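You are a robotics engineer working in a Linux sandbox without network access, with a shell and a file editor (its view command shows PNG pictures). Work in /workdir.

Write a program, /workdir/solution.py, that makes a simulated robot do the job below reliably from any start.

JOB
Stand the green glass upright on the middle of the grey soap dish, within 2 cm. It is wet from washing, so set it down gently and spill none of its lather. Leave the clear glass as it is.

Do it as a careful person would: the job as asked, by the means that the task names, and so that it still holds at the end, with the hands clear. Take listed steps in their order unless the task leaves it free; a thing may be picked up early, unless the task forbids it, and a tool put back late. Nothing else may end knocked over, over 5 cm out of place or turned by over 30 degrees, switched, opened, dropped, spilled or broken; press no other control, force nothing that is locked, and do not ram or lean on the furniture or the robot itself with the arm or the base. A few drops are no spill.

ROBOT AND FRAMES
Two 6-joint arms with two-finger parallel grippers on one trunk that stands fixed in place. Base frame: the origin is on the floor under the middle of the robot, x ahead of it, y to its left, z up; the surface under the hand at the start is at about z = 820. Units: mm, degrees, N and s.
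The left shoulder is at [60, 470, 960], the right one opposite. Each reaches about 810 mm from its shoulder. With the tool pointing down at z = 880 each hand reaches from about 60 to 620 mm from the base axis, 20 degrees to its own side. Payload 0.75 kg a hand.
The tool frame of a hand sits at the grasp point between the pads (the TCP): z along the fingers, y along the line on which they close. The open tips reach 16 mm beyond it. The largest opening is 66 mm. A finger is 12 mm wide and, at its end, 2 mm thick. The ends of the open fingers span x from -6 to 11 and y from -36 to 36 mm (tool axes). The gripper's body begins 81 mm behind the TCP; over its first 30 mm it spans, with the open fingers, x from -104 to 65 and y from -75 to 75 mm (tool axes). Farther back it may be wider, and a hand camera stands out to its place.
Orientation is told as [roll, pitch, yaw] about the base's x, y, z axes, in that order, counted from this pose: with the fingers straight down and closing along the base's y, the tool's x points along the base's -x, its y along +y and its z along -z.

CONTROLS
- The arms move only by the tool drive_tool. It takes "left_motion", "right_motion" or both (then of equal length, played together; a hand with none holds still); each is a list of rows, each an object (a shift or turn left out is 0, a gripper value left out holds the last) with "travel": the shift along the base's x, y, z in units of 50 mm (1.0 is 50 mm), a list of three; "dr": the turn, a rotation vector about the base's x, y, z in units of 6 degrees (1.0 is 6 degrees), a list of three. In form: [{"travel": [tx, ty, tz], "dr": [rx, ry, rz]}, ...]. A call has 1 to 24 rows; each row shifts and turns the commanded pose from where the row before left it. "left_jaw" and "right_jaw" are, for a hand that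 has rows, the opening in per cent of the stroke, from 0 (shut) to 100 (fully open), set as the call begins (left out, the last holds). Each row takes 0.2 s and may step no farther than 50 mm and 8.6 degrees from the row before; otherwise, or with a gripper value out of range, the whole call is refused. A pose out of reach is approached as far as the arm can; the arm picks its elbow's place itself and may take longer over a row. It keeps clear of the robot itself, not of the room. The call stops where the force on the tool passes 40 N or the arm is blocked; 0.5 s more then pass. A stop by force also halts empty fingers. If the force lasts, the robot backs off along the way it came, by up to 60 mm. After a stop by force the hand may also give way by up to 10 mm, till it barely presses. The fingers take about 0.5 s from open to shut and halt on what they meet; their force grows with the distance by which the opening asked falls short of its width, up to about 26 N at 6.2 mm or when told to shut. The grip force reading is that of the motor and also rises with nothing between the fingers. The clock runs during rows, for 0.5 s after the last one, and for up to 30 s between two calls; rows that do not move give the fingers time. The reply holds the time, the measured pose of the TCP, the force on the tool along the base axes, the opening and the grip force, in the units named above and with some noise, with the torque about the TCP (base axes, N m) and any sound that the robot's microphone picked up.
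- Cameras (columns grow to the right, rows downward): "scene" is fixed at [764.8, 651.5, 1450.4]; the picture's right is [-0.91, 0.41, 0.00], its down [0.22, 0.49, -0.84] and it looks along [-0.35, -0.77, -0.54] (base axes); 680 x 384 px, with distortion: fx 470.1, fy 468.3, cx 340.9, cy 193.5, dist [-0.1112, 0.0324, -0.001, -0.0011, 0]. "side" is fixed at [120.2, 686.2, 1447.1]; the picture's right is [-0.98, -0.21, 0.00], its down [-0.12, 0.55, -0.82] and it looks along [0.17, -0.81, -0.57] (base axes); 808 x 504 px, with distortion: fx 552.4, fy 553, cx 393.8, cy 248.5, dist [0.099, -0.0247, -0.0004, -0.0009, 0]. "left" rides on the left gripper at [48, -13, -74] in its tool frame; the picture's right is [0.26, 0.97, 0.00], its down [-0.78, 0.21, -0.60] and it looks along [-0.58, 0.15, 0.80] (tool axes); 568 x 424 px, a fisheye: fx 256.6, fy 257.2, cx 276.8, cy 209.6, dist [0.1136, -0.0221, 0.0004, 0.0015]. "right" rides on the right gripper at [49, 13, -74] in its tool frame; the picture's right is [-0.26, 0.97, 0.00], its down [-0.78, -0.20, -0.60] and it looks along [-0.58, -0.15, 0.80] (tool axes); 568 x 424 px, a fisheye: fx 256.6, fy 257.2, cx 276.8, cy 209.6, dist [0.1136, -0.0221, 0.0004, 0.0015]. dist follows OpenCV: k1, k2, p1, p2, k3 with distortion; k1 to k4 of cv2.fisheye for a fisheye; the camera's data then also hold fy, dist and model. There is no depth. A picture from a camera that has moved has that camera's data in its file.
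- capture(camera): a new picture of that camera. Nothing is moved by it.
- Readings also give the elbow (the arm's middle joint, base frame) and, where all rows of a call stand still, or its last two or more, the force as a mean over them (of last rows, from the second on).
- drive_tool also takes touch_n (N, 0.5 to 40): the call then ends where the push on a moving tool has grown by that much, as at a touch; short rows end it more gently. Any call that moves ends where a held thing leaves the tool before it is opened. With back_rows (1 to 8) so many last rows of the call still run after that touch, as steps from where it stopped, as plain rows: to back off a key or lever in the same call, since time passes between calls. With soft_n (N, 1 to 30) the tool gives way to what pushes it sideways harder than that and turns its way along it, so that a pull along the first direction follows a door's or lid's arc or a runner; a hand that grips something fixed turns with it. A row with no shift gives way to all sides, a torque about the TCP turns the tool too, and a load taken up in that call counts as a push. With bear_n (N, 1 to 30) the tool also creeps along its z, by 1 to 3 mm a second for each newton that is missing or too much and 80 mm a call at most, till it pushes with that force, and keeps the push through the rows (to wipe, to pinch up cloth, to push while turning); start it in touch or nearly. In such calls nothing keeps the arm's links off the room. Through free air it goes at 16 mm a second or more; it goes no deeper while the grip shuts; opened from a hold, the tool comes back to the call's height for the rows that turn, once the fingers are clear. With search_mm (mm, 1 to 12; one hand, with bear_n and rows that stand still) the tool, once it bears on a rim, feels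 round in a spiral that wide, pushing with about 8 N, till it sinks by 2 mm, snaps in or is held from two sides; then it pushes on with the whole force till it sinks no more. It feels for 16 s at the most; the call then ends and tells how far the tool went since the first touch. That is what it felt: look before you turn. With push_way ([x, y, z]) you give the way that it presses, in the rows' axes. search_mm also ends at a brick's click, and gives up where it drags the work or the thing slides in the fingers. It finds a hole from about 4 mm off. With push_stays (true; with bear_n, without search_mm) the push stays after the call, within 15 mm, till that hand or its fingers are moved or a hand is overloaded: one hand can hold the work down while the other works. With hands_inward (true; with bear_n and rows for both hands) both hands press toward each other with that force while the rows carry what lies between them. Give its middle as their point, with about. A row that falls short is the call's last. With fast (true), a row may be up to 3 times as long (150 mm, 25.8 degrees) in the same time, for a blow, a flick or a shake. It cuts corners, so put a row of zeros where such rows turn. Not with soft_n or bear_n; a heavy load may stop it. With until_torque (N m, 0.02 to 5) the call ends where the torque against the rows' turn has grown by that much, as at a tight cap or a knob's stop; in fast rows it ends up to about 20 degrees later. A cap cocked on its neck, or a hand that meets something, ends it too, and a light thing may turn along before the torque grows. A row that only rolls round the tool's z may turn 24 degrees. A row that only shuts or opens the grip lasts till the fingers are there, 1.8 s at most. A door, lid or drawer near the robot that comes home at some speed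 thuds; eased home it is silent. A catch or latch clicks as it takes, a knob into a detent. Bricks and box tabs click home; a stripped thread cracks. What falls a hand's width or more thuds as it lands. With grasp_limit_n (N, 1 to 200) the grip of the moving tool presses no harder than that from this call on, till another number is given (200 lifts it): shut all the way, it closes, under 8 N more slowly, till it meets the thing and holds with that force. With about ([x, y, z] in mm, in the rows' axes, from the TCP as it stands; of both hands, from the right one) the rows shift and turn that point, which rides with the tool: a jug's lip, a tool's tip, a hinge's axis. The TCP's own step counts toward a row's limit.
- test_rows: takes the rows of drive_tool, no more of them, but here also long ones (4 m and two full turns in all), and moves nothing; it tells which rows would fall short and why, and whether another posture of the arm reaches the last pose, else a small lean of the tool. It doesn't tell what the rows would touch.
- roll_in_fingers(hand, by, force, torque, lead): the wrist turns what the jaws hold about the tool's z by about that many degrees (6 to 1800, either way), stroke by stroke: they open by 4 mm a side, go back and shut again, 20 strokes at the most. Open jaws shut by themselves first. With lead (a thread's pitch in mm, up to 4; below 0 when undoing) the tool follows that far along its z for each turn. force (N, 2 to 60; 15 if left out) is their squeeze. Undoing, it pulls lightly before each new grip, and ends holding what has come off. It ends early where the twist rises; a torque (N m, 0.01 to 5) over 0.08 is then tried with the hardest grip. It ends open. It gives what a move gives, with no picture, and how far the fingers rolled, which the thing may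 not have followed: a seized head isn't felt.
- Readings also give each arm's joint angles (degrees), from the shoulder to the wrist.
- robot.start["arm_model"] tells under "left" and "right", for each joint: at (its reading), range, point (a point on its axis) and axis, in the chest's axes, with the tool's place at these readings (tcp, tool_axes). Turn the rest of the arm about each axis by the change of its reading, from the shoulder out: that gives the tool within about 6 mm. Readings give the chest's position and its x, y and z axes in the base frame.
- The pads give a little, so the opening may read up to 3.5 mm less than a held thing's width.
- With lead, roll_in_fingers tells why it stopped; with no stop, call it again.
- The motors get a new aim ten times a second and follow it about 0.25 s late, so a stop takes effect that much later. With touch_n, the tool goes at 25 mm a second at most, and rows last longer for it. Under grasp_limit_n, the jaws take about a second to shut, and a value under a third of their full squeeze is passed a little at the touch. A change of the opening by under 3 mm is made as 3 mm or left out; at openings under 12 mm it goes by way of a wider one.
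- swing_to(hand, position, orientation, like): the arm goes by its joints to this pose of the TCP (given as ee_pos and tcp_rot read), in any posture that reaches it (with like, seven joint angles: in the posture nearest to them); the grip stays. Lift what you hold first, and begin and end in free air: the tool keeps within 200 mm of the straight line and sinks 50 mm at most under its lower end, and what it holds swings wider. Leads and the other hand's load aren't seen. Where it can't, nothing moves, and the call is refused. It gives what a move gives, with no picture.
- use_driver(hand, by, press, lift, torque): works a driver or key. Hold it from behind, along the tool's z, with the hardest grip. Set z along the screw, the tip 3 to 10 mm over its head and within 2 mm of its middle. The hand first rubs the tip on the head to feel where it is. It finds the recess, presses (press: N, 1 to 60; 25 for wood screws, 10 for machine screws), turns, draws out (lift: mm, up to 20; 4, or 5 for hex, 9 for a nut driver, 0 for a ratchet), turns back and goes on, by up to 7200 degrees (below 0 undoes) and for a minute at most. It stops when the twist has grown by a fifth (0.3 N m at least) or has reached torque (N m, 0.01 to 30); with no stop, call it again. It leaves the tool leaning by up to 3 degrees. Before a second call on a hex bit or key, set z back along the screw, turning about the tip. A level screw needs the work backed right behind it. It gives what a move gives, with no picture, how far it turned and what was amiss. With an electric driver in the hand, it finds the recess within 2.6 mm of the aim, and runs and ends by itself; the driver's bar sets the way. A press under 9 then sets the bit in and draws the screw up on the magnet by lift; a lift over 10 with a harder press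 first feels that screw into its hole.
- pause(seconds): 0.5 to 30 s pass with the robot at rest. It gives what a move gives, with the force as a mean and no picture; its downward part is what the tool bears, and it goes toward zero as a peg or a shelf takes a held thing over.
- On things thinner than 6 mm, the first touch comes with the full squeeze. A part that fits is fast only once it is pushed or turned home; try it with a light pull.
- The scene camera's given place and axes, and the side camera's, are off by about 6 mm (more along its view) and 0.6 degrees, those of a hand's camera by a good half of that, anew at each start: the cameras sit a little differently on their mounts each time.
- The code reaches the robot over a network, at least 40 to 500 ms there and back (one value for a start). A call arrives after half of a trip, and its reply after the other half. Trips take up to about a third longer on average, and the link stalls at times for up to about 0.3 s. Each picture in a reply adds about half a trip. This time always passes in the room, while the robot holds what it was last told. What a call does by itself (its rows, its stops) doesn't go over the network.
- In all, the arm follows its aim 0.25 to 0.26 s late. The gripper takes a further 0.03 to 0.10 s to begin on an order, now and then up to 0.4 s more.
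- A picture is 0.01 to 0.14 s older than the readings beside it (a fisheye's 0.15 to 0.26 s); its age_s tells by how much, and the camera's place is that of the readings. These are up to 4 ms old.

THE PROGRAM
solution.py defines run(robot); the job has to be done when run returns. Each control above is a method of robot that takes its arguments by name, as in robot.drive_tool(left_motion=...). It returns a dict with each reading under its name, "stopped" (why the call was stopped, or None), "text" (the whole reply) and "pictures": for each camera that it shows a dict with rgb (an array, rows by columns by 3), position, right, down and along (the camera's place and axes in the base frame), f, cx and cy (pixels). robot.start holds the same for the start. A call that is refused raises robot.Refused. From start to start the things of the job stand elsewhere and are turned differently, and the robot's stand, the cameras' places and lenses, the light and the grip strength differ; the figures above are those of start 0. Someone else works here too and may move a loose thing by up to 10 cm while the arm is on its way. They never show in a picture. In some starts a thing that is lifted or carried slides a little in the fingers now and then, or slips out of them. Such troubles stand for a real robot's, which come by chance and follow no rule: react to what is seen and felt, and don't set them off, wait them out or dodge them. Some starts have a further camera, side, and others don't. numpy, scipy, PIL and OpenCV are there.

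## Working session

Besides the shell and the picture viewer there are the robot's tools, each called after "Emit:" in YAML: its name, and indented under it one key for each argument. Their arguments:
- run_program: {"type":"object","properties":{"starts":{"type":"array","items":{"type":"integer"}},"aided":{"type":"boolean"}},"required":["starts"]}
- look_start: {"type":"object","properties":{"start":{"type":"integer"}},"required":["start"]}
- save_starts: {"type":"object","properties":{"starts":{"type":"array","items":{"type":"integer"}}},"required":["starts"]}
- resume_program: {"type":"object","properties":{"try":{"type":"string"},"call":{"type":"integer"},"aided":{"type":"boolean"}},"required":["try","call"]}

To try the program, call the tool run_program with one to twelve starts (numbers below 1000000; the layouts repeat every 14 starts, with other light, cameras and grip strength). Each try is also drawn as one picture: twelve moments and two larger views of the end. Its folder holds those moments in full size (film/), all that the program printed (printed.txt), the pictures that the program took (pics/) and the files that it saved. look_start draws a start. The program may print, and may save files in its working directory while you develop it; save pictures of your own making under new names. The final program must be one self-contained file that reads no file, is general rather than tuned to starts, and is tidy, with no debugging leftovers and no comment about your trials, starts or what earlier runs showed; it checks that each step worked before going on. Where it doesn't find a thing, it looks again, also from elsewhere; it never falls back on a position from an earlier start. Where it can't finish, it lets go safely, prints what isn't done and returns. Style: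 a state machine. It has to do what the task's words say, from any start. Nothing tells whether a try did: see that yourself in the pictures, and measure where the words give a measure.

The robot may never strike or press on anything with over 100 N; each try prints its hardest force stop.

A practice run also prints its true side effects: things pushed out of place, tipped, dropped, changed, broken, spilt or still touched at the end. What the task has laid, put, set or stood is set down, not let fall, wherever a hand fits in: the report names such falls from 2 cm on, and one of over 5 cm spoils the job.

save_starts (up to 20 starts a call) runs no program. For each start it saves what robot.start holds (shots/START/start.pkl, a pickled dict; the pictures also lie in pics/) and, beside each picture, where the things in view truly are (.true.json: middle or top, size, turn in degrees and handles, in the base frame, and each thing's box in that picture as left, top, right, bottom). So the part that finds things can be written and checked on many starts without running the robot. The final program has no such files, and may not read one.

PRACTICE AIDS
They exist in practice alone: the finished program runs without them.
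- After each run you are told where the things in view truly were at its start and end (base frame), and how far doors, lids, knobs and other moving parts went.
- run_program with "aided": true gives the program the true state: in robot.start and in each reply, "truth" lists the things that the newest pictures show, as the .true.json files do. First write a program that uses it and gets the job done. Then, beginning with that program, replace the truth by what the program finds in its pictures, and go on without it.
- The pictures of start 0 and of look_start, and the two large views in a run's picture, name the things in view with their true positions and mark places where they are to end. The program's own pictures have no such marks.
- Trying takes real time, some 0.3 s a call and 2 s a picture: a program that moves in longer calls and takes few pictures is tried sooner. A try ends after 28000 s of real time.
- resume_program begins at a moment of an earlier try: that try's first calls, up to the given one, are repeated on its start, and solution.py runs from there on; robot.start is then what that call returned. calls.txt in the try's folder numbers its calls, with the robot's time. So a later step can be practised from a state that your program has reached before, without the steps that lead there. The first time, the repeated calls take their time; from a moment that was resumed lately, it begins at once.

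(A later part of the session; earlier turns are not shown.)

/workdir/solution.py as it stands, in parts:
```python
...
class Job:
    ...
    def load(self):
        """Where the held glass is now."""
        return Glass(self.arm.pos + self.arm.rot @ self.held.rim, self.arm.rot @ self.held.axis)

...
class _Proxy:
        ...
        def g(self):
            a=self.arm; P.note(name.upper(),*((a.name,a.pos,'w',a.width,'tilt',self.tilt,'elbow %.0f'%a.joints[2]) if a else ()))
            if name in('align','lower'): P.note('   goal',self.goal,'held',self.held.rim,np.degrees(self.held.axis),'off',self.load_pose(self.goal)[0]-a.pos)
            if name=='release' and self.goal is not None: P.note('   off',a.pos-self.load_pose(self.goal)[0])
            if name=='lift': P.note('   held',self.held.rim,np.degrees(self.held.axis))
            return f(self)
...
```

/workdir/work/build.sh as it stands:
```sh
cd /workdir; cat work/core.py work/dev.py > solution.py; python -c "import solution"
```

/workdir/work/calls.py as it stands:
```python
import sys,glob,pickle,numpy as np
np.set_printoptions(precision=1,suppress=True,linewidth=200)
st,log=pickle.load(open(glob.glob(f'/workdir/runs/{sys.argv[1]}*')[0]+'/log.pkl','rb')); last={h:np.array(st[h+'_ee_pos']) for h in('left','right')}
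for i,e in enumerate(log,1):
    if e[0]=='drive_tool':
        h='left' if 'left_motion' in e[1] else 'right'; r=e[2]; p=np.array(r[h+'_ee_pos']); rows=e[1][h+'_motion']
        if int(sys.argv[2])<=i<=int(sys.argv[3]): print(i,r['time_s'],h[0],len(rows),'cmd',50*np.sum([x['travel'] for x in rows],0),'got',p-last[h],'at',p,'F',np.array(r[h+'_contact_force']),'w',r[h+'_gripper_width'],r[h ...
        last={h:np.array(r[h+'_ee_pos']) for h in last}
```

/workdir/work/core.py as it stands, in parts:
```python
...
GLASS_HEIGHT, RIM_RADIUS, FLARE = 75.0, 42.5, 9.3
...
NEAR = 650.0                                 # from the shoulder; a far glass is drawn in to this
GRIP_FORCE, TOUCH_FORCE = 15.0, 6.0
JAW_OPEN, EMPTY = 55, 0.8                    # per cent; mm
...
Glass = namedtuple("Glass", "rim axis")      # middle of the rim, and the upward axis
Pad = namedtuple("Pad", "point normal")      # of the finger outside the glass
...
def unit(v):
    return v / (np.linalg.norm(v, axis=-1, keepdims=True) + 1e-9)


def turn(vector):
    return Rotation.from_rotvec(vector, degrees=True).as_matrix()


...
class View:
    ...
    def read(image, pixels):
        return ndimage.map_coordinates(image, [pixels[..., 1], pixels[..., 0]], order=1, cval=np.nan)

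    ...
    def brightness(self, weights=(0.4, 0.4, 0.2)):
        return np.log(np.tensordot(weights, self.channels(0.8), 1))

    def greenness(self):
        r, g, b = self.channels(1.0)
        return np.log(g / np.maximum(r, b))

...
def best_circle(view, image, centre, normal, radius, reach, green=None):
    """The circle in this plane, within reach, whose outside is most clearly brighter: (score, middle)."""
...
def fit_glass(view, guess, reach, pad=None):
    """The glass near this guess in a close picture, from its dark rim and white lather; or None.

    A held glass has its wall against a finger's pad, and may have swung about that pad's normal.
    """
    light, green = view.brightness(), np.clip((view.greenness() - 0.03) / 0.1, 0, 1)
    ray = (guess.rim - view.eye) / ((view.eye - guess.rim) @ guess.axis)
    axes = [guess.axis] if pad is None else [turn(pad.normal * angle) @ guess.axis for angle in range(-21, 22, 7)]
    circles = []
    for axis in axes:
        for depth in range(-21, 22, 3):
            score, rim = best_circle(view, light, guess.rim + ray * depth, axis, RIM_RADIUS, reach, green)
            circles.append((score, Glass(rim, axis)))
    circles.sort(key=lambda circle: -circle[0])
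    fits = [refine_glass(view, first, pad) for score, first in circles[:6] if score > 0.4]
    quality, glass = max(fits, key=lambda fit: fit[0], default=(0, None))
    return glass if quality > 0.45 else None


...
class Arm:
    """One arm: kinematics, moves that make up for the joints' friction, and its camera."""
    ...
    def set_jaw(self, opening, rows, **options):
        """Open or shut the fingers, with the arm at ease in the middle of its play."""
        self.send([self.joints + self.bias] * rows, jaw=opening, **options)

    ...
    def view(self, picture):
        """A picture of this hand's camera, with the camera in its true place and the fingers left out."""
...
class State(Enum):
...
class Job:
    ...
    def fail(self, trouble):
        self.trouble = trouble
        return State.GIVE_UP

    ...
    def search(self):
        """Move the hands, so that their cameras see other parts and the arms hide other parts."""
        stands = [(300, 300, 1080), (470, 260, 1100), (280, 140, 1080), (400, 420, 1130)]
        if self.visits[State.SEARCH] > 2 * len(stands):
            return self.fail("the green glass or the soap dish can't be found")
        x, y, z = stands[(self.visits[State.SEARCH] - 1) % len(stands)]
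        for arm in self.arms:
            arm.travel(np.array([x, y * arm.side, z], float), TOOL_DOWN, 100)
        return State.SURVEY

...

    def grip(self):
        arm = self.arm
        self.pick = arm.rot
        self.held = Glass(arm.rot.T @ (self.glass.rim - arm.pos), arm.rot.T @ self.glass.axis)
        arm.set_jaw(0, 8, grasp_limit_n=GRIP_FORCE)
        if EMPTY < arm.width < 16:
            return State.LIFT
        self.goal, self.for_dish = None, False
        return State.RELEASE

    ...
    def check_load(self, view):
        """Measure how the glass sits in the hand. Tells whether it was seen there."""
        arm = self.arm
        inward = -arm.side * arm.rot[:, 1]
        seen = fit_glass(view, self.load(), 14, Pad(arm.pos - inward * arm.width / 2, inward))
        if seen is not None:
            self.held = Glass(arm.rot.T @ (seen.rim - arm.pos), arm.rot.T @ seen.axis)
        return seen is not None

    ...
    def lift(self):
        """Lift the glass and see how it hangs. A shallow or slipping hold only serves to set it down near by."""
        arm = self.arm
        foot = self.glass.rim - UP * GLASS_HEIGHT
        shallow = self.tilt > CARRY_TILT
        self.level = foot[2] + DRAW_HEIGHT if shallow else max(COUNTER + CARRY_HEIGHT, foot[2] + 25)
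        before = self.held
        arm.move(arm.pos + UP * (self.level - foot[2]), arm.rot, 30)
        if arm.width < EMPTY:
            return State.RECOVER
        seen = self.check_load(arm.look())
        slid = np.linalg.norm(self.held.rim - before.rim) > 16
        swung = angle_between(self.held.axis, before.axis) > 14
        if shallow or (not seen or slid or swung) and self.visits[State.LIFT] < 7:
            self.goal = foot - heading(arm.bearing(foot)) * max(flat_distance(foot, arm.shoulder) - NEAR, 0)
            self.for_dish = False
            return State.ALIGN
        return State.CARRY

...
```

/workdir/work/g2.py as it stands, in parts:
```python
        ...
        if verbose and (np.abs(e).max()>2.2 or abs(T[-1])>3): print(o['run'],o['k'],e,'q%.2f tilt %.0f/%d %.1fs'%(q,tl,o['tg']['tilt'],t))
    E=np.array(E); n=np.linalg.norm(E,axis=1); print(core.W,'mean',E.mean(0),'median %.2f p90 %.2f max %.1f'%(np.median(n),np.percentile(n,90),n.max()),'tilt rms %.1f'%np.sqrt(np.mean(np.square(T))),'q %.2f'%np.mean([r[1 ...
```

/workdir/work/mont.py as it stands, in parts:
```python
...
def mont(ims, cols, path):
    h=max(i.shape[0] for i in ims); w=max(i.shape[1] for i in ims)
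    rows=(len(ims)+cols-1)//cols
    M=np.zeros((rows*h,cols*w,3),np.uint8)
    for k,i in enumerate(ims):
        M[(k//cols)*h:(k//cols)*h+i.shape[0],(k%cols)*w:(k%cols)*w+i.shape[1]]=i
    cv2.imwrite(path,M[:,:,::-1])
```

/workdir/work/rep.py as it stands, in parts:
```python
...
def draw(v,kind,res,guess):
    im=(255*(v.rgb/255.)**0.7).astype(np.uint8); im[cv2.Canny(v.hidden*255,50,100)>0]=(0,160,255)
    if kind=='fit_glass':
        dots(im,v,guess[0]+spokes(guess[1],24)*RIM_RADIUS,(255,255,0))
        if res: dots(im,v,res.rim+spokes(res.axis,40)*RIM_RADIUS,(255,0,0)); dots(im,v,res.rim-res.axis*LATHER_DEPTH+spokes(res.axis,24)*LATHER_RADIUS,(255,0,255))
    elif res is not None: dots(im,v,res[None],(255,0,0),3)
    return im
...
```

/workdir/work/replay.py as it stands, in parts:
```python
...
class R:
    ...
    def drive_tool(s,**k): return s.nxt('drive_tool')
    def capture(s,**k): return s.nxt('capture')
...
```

View /workdir/runs/021_start25/film.png

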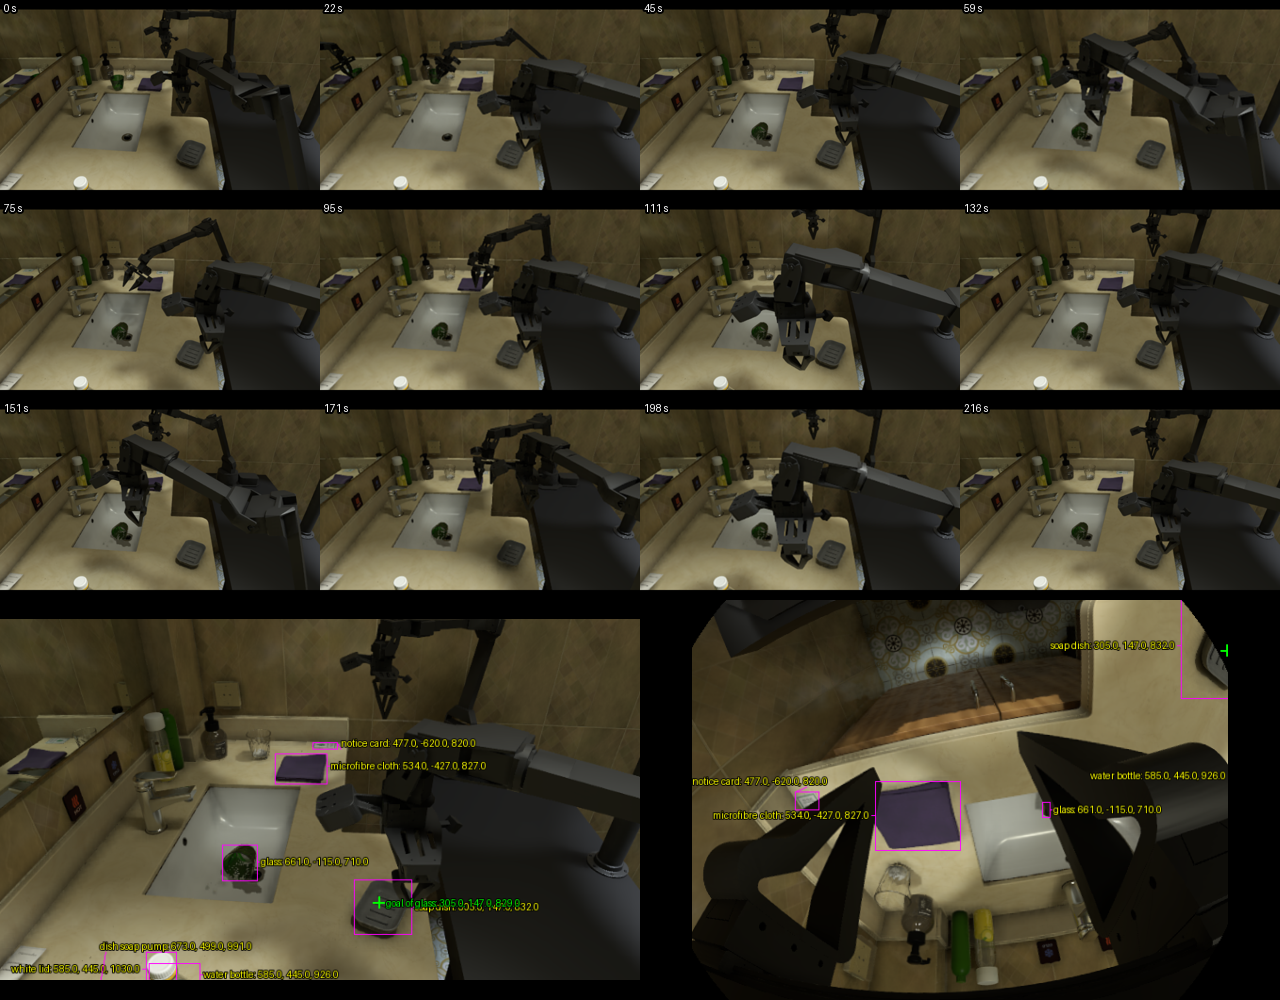

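```bash
cd /workdir/work; python calls.py 021_start25 13 20; head -22 ../runs/021_start25/calls.txt | cut -c1-150 | tail -10; ls; cat replay.py; python rep.py 021_start25 12,17 1.2
```

```text
14 17.2 r 2 cmd [4.7 0.6 2.2] got [3.7 0.6 2.5] at [ 710.6 -355.5  867.9] F [-17.7  -3.4   1.7] w 36.1 0.1 
15 19.5 r 8 cmd [-0.5 -1.7 11.1] got [0.4 0.6 0.7] at [ 711.  -354.9  868.6] F [8.6 1.1 0.7] w 6.0 16.5 0
16 22.1 r 10 cmd [ 0.5  0.5 66.7] got [ 0.3  0.4 39.8] at [ 711.3 -354.5  908.4] F [  0.2   0.1 -10.8] w 6.0 16.5 
19 26.4 r 24 cmd [-352.7  320.4  -24.5] got [-146.5  131.4   14.4] at [ 564.8 -223.1  922.8] F [-2.7 -1.   1.3] w 0.0 24.3 
20 27.5 r 2 cmd [ 0.3 -1.6 18.9] got [ 0.7 -1.6  4.5] at [ 565.5 -224.7  927.3] F [20.5  7.8 -0.7] w 0.0 23.9 0
13 22.3 s capture
14 26.4 s drive_tool
15 27.5 s drive_tool
16 29.3 s drive_tool
17 31.8 s drive_tool
18 31.9 s capture
19 33.0 s capture
20 33.2 s capture
21 33.4 s capture
22 33.5 s capture
arm.py
build.sh
calls.py
cam.py
core.py
core_v1.py
core_v2.py
crop.png
crop.py
d1.py
d2.py
dev.py
dev_v2.py
dset.pkl
dset.py
err.py
exp1.py
g1.py
g2.py
g3.py
gset.pkl
gset.py
kin.py
lag.py
liq.py
m_left.png
m_right.png
m_scene.png
m_side.png
mont.py
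o.png
o1.png
o2.png
rep.py
replay.py
show.py
t1.py
t10.py
t11.py
t2.py
t3.py
t4.py
t5.py
t6.py
t7.py
t8.py
t9.py
tr.sh
vis1.py
vis2.py
vis3.py
"""replay a run's own solution.py against its logged replies, printing the bias"""
import sys,glob,pickle,numpy as np,importlib.util,os
d=glob.glob(f'/workdir/runs/{sys.argv[1]}*')[0]; lo,hi=int(sys.argv[2]),int(sys.argv[3])
sp=importlib.util.spec_from_file_location('sol',d+'/solution.py'); S=importlib.util.module_from_spec(sp); sp.loader.exec_module(S)
st,log=pickle.load(open(d+'/log.pkl','rb')); np.set_printoptions(precision=2,suppress=True,linewidth=200)
class R:
    start=st; i=0
    class Refused(Exception): pass
    def nxt(s,name):
        while log[s.i][0]!=name: s.i+=1
        s.i+=1
        if s.i>hi: sys.exit()
        return log[s.i-1][2]
    def drive_tool(s,**k): return s.nxt('drive_tool')
    def capture(s,**k): return s.nxt('capture')
r=R(); f=S.Arm.follow
def follow(a,path,**o):
    f(a,path,**o)
    if r.i>=lo: print(r.i,a.name[0],'goal',path[-1],'aim',a.aim,'q',a.joints,'bias',a.bias)
S.Arm.follow=follow
S.Job(r).run()
2
```

View /workdir/work/o.png

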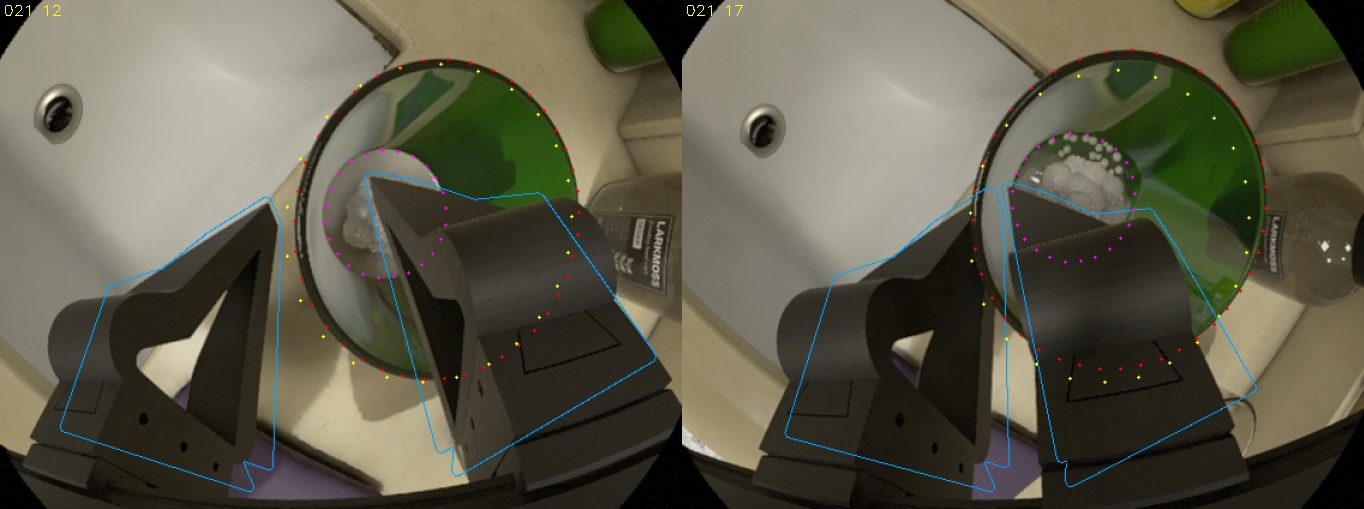

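```bash
cd /workdir/work; python - <<'E'
import pickle
st,log=pickle.load(open('../runs/021_start25/log.pkl','rb'))
rows=log[18][1]['right_motion']
open('exp2.py','w').write(f"ROWS={rows!r}\n"+'''
import numpy as np
from scipy.spatial.transform import Rotation
np.set_printoptions(precision=1,suppress=True)
def show(robot,r):
    c=robot.capture(camera='right'); g=[t for t in c['truth'] if t['name']=='glass' and t['size'][2]==75]
    R=Rotation.from_euler('xyz',r['right_tcp_rot'],degrees=True).as_matrix()@np.diag([-1,1,-1.])
    print(r['time_s'],r['right_ee_pos'],'w',r['right_gripper_width'],r['right_gripper_force'],(R.T@(np.array(g[0]['centre'])-r['right_ee_pos']),g[0]['tilt'],g[0]['yaw']) if g else None,r['stopped'] and r['stopped'][:60])
def run(robot):
    show(robot,robot.start)
    if FORCE: show(robot,robot.drive_tool(right_motion=[{}]*2,right_jaw=0,grasp_limit_n=FORCE))
    for i in range(0,24,STEP):
        r=robot.drive_tool(right_motion=ROWS[i:i+STEP]); show(robot,r)
        if r['stopped']: break
''')
E
(cat exp2.py; echo "FORCE=0; STEP=2") > ../solution.py; sed -n 10,13p ../runs/021_start25/calls.txt
```

```text
10 17.2 s drive_tool
11 19.5 s drive_tool
12 22.1 s drive_tool
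13 22.3 s capture
```

Emit:
resume_program:
  try: "021_start25"
  call: 12
  aided: true

```text
start 25: the program ran to its end; ended at 28 s after 7 calls; force stops 0; side effects: glass green tipped; glass green was dropped, not set down; picture: runs/022_start25/film.png
truly, at the start (base frame, mm): glass middle [731.0, -375.0, 857.0], turned -164.0 degrees; soap dish middle [305.0, 147.0, 832.0], turned 67.0 degrees; microfibre cloth middle [534.0, -427.0, 827.0], its own corners [[467.0, -348.0, 821.0], [465.0, -361.0, 823.0], [461.0, -359.0, 827.0], [472.0, -351.0, 831.0]], 27% lying open; glass middle [685.0, -518.0, 862.0], turned -90.0 degrees; notice card middle [477.0, -620.0, 820.0], turned -90.0 degrees; foam soap pump middle [839.0, -509.0, 980.0], slid to -0.0 (shut 0.0, open 15.0)
truly, at the end (base frame, mm): glass middle [660.0, -145.0, 712.0], turned -177.0 degrees; soap dish middle [305.0, 147.0, 832.0], turned 67.0 degrees; microfibre cloth middle [534.0, -427.0, 827.0], its own corners [[467.0, -348.0, 821.0], [465.0, -361.0, 823.0], [461.0, -359.0, 827.0], [472.0, -351.0, 831.0]], 27% lying open; glass middle [685.0, -518.0, 862.0], turned -90.0 degrees; foam soap bottle middle [837.0, -513.0, 884.0], turned -134.0 degrees; foam soap pump middle [839.0, -509.0, 980.0], slid to -0.0 (shut 0.0, open 15.0); tap lever middle [859.0, -94.0, 970.0], turned to -0.0 degrees (shut 0.0, open 25.0); lemon mouthwash bottle middle [949.0, -353.0, 914.0], turned -118.0 degrees; temperature lever middle [872.0, -94.0, 953.0], turned to -3.0 degrees (shut -45.0, open 45.0); white lid middle [585.0, 445.0, 1030.0], turned -60.0 degrees; drain stopper middle [628.0, -98.0, 669.0], turned to 87.3 degrees (shut 0.0, open 90.0); mouthwash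 cap middle [949.0, -353.0, 1009.0], turned -118.0 degrees; aloe shower gel bottle middle [944.0, -421.0, 918.0], turned -178.0 degrees; shower gel cap middle [944.0, -421.0, 1014.0], turned -178.0 degrees; water bottle middle [585.0, 445.0, 926.0], turned -60.0 degrees; notice card middle [477.0, -620.0, 820.0], turned -90.0 degrees
truly, parts that move: foam soap pump slides from 0 (shut) to 15 (open) mm: -0 at the start, -0 to -0 on the way, -0 at the end; dish soap pump slides from 0 (shut) to 15 (open) mm: -0 at the start, -0 to -0 on the way, -0 at the end; tap lever turns from 0 (shut) to 25 (open) degrees: -0 at the start, -0 to -0 on the way, -0 at the end; temperature lever turns from -45 (shut) to 45 (open) degrees: -3 at the start, -3 to -3 on the way, -3 at the end; socket lid turns from 0 (shut) to 100 (open) degrees: -0 at the start, -0 to -0 on the way, -0 at the end; drain stopper turns from 0 (shut) to 90 (open) degrees: 90 at the start, 87.3 to 90 on the way, 87.3 at the end
22.1 [711.2, -354.4, 908.5] w 6.0 16.2 (array([-2.7, 30.4, 14.9]), 8, -152.0) None
23.5 [698.4, -340.6, 909.2] w 5.8 16.1 (array([-2. , 30.4, 15. ]), 8, -150.0) None
24.8 [680.2, -324.9, 910.9] w 5.8 16.2 (array([-2.4, 29.8, 15.5]), 8, -148.0) None
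27.2 [651.4, -302.2, 913.3] w 0.5 0.0 (array([  46.6, -121.5,  222.1]), 83, 179.0) stopped in row 2 (right hand): the held thing left the tool;
```

```bash
cd /workdir/work; (cat exp2.py; echo "FORCE=200; STEP=24") > ../solution.py
```

```text
(no output)
```

Emit:
resume_program:
  try: "021_start25"
  call: 12
  aided: true

```text
start 25: the program ran to its end; ended at 29 s after 5 calls; force stops 0; side effects: glass green is still touched; picture: runs/023_start25/film.png
truly, at the start (base frame, mm): glass middle [731.0, -375.0, 857.0], turned -164.0 degrees; soap dish middle [305.0, 147.0, 832.0], turned 67.0 degrees; microfibre cloth middle [534.0, -427.0, 827.0], its own corners [[467.0, -348.0, 821.0], [465.0, -361.0, 823.0], [461.0, -359.0, 827.0], [472.0, -351.0, 831.0]], 27% lying open; glass middle [685.0, -518.0, 862.0], turned -90.0 degrees; notice card middle [477.0, -620.0, 820.0], turned -90.0 degrees; foam soap pump middle [839.0, -509.0, 980.0], slid to -0.0 (shut 0.0, open 15.0)
truly, at the end (base frame, mm): glass middle [396.0, -14.0, 897.0], turned -104.0 degrees; soap dish middle [305.0, 147.0, 832.0], turned 67.0 degrees; white lid middle [585.0, 445.0, 1030.0], turned -60.0 degrees; water bottle middle [585.0, 445.0, 926.0], turned -60.0 degrees; drain stopper middle [628.0, -98.0, 669.0], turned to 90.0 degrees (shut 0.0, open 90.0); dish soap pump middle [673.0, 499.0, 991.0], slid to -0.0 (shut 0.0, open 15.0); top right drawer middle [431.0, 420.0, 664.0], slid to 0.0 (shut 0.0, open 380.0); microfibre cloth middle [534.0, -427.0, 827.0], its own corners [[467.0, -348.0, 821.0], [465.0, -361.0, 823.0], [461.0, -359.0, 827.0], [472.0, -351.0, 831.0]], 27% lying open
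truly, parts that move: foam soap pump slides from 0 (shut) to 15 (open) mm: -0 at the start, -0 to -0 on the way, -0 at the end; tap lever turns from 0 (shut) to 25 (open) degrees: -0 at the start, -0 to -0 on the way, -0 at the end; temperature lever turns from -45 (shut) to 45 (open) degrees: -3 at the start, -3 to -3 on the way, -3 at the end; socket lid turns from 0 (shut) to 100 (open) degrees: -0 at the start, -0 to -0 on the way, -0 at the end; drain stopper turns from 0 (shut) to 90 (open) degrees: 90 at the start, 90 to 90 on the way, 90 at the end; dish soap pump slides from 0 (shut) to 15 (open) mm: -0 at the start, -0 to -0 on the way, -0 at the end; top right drawer slides from 0 (shut) to 380 (open) mm: 0 at the start, 0 to 0 on the way, 0 at the end
22.1 [711.2, -354.4, 908.5] w 6.0 16.2 (array([-2.7, 30.4, 14.9]), 8, -152.0) None
23.4 [711.1, -354.4, 910.2] w 5.5 31.1 (array([-2.1, 31.3, 15.2]), 8, -152.0) None
29.1 [361.3, -38.2, 922.4] w 2.8 31.7 (array([ 7.3, 32.8, 36.2]), 14, -104.0) None
```

```bash
cd /workdir/work; python - <<'E'
s=open('core.py').read()
def rep(a,b):
    global s
    assert s.count(a)==1,(a,s.count(a)); s=s.replace(a,b)
def block(start,end,new):
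    global s
    a=s.index(start); b=s.index(end,a); s=s[:a]+new+s[b:]
rep("GRIP_FORCE, TOUCH_FORCE = 15.0, 6.0","SOFT_GRIP, FULL_GRIP, TOUCH_FORCE = 15.0, 200.0, 6.0")
rep('''        arm.set_jaw(0, 8, grasp_limit_n=GRIP_FORCE)
        if EMPTY < arm.width < 16:
            return State.LIFT
''','''        arm.set_jaw(0, 8, grasp_limit_n=SOFT_GRIP)
        if EMPTY < arm.width < 16:
            arm.set_jaw(0, 2, grasp_limit_n=FULL_GRIP)
            return State.LIFT
''')
rep('''    def grip(self):
''','''    def grip(self):
        """Close softly, so as not to knock the glass, and then hold it firmly: it is wet."""
''')
block('''    A held glass has its wall''','''    circles.sort''','''    A held glass has its wall against a finger's pad, and may have slid down it and swung about its normal.
    """
    light, green = view.brightness(), np.clip((view.greenness() - 0.03) / 0.1, 0, 1)
    if pad is None:
        ray = (guess.rim - view.eye) / ((view.eye - guess.rim) @ guess.axis)
        trials = [Glass(guess.rim + ray * depth, guess.axis) for depth in range(-21, 22, 3)]
    else:
        trials = [Glass(guess.rim - guess.axis * depth, turn(pad.normal * angle) @ guess.axis)
                  for depth in range(-9, 37, 3) for angle in range(-21, 22, 7)]
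    circles = []
    for rim, axis in trials:
        score, rim = best_circle(view, light, rim, axis, RIM_RADIUS, reach, green)
        circles.append((score, Glass(rim, axis)))
''')
rep("seen = fit_glass(view, self.load(), 14, Pad(","seen = fit_glass(view, self.load(), 12, Pad(")
rep("slid = np.linalg.norm(self.held.rim - before.rim) > 16","slid = np.linalg.norm(self.held.rim - before.rim) > 12")
rep("if self.visits[State.SEARCH] > 2 * len(stands):","if self.visits[State.SEARCH] > len(stands):")
rep("stands[(self.visits[State.SEARCH] - 1) % len(stands)]","stands[self.visits[State.SEARCH] - 1]")
rep('''self.fail("the green glass or the soap dish can't be found")''','''self.fail("the dish, or the glass standing on the counter, can't be found")''')
open('core.py','w').write(s)
E
sh build.sh; ls ../runs/023_start25/pics; cat > g4.py <<'E'
from rep import *
import json; from PIL import Image
st,log=pickle.load(open('../runs/021_start25/log.pkl','rb'))
class F: start=st
a=Arm(F,'right'); f=sorted(glob.glob('../runs/023_start25/pics/*right.png'))[-1]; j=json.load(open(f[:-3]+'json')); print(j)
E
python g4.py; sed -i 's/core.W\[:\]=.*; verbose/verbose/; s/print(core.W,/print(/; s/Glass(\*o\[.guess.\]),o\[.reach.\],pad/Glass(*o["guess"]),12 if pad else o["reach"],pad/' g2.py; python g2.py lift 0 0; python g2.py later 0 0
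```

```text
017_right.json
017_right.png
019_right.json
019_right.png
022_right.json
022_right.png
{'position': [359.2, -21.1, 1010.2], 'right': [0.9899, -0.1308, 0.0555], 'down': [-0.1401, -0.9636, 0.228], 'along': [0.0237, -0.2335, -0.9721], 'f': 256.6, 'cx': 276.8, 'cy': 209.6, 'fy': 257.2, 'dist': [0.1136, -0.0221, 0.0004, 0.0015], 'model': 'fisheye', 'age_s': 0.228}
NONE 016_start13 14 0.3977929180558323
mean [-0.7  0.5  0.6] median 1.57 p90 5.14 max 9.5 tilt rms 2.4 q 0.73
mean [-0.2 -0.1  0.6] median 2.27 p90 5.20 max 12.3 tilt rms 1.6 q 0.78
```

```bash
cd /workdir/work; cat > g4.py <<'E'
from rep import *
import json; from PIL import Image
st,log=pickle.load(open('../runs/021_start25/log.pkl','rb'))
class F: start=st
a=Arm(F,'right'); ims=[]; held=Glass(np.array([1.2,35.9,-13.6]),unit(np.array([23.1,14.9,-50.3])))
for f,w in zip(sorted(glob.glob('../runs/023_start25/pics/*right.png'))[1:],(5.5,2.8)):
    j=json.load(open(f[:-3]+'json')); j['rgb']=np.array(Image.open(f).convert('RGB')); a.width=w; v=a.view(j); n=a.rot[:,1]
    guess=Glass(a.pos+a.rot@held.rim,a.rot@held.axis); t=time.time(); g=fit_glass(v,guess,12,Pad(a.pos-n*w/2,n)); print(time.time()-t)
    held=Glass(a.rot.T@(g.rim-a.pos),a.rot.T@g.axis); print(held.rim,np.degrees(held.axis),g.rim-37.5*g.axis,np.degrees(g.axis)); ims.append(draw(v,'fit_glass',g,guess))
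mont(ims,2,'o.png')
E
python g4.py
```

```text
0.723067045211792
[  4.8  38.2 -14.3] [ 19.7  10.  -52.9] [ 740.2 -375.2  895.3] [-4.  -2.8 57.1]
0.6697161197662354
[ 2.5 39.7  3.5] [  9.5  10.1 -55.6] [398.7 -22.3 889.7] [  2.7 -11.9  56. ]
```

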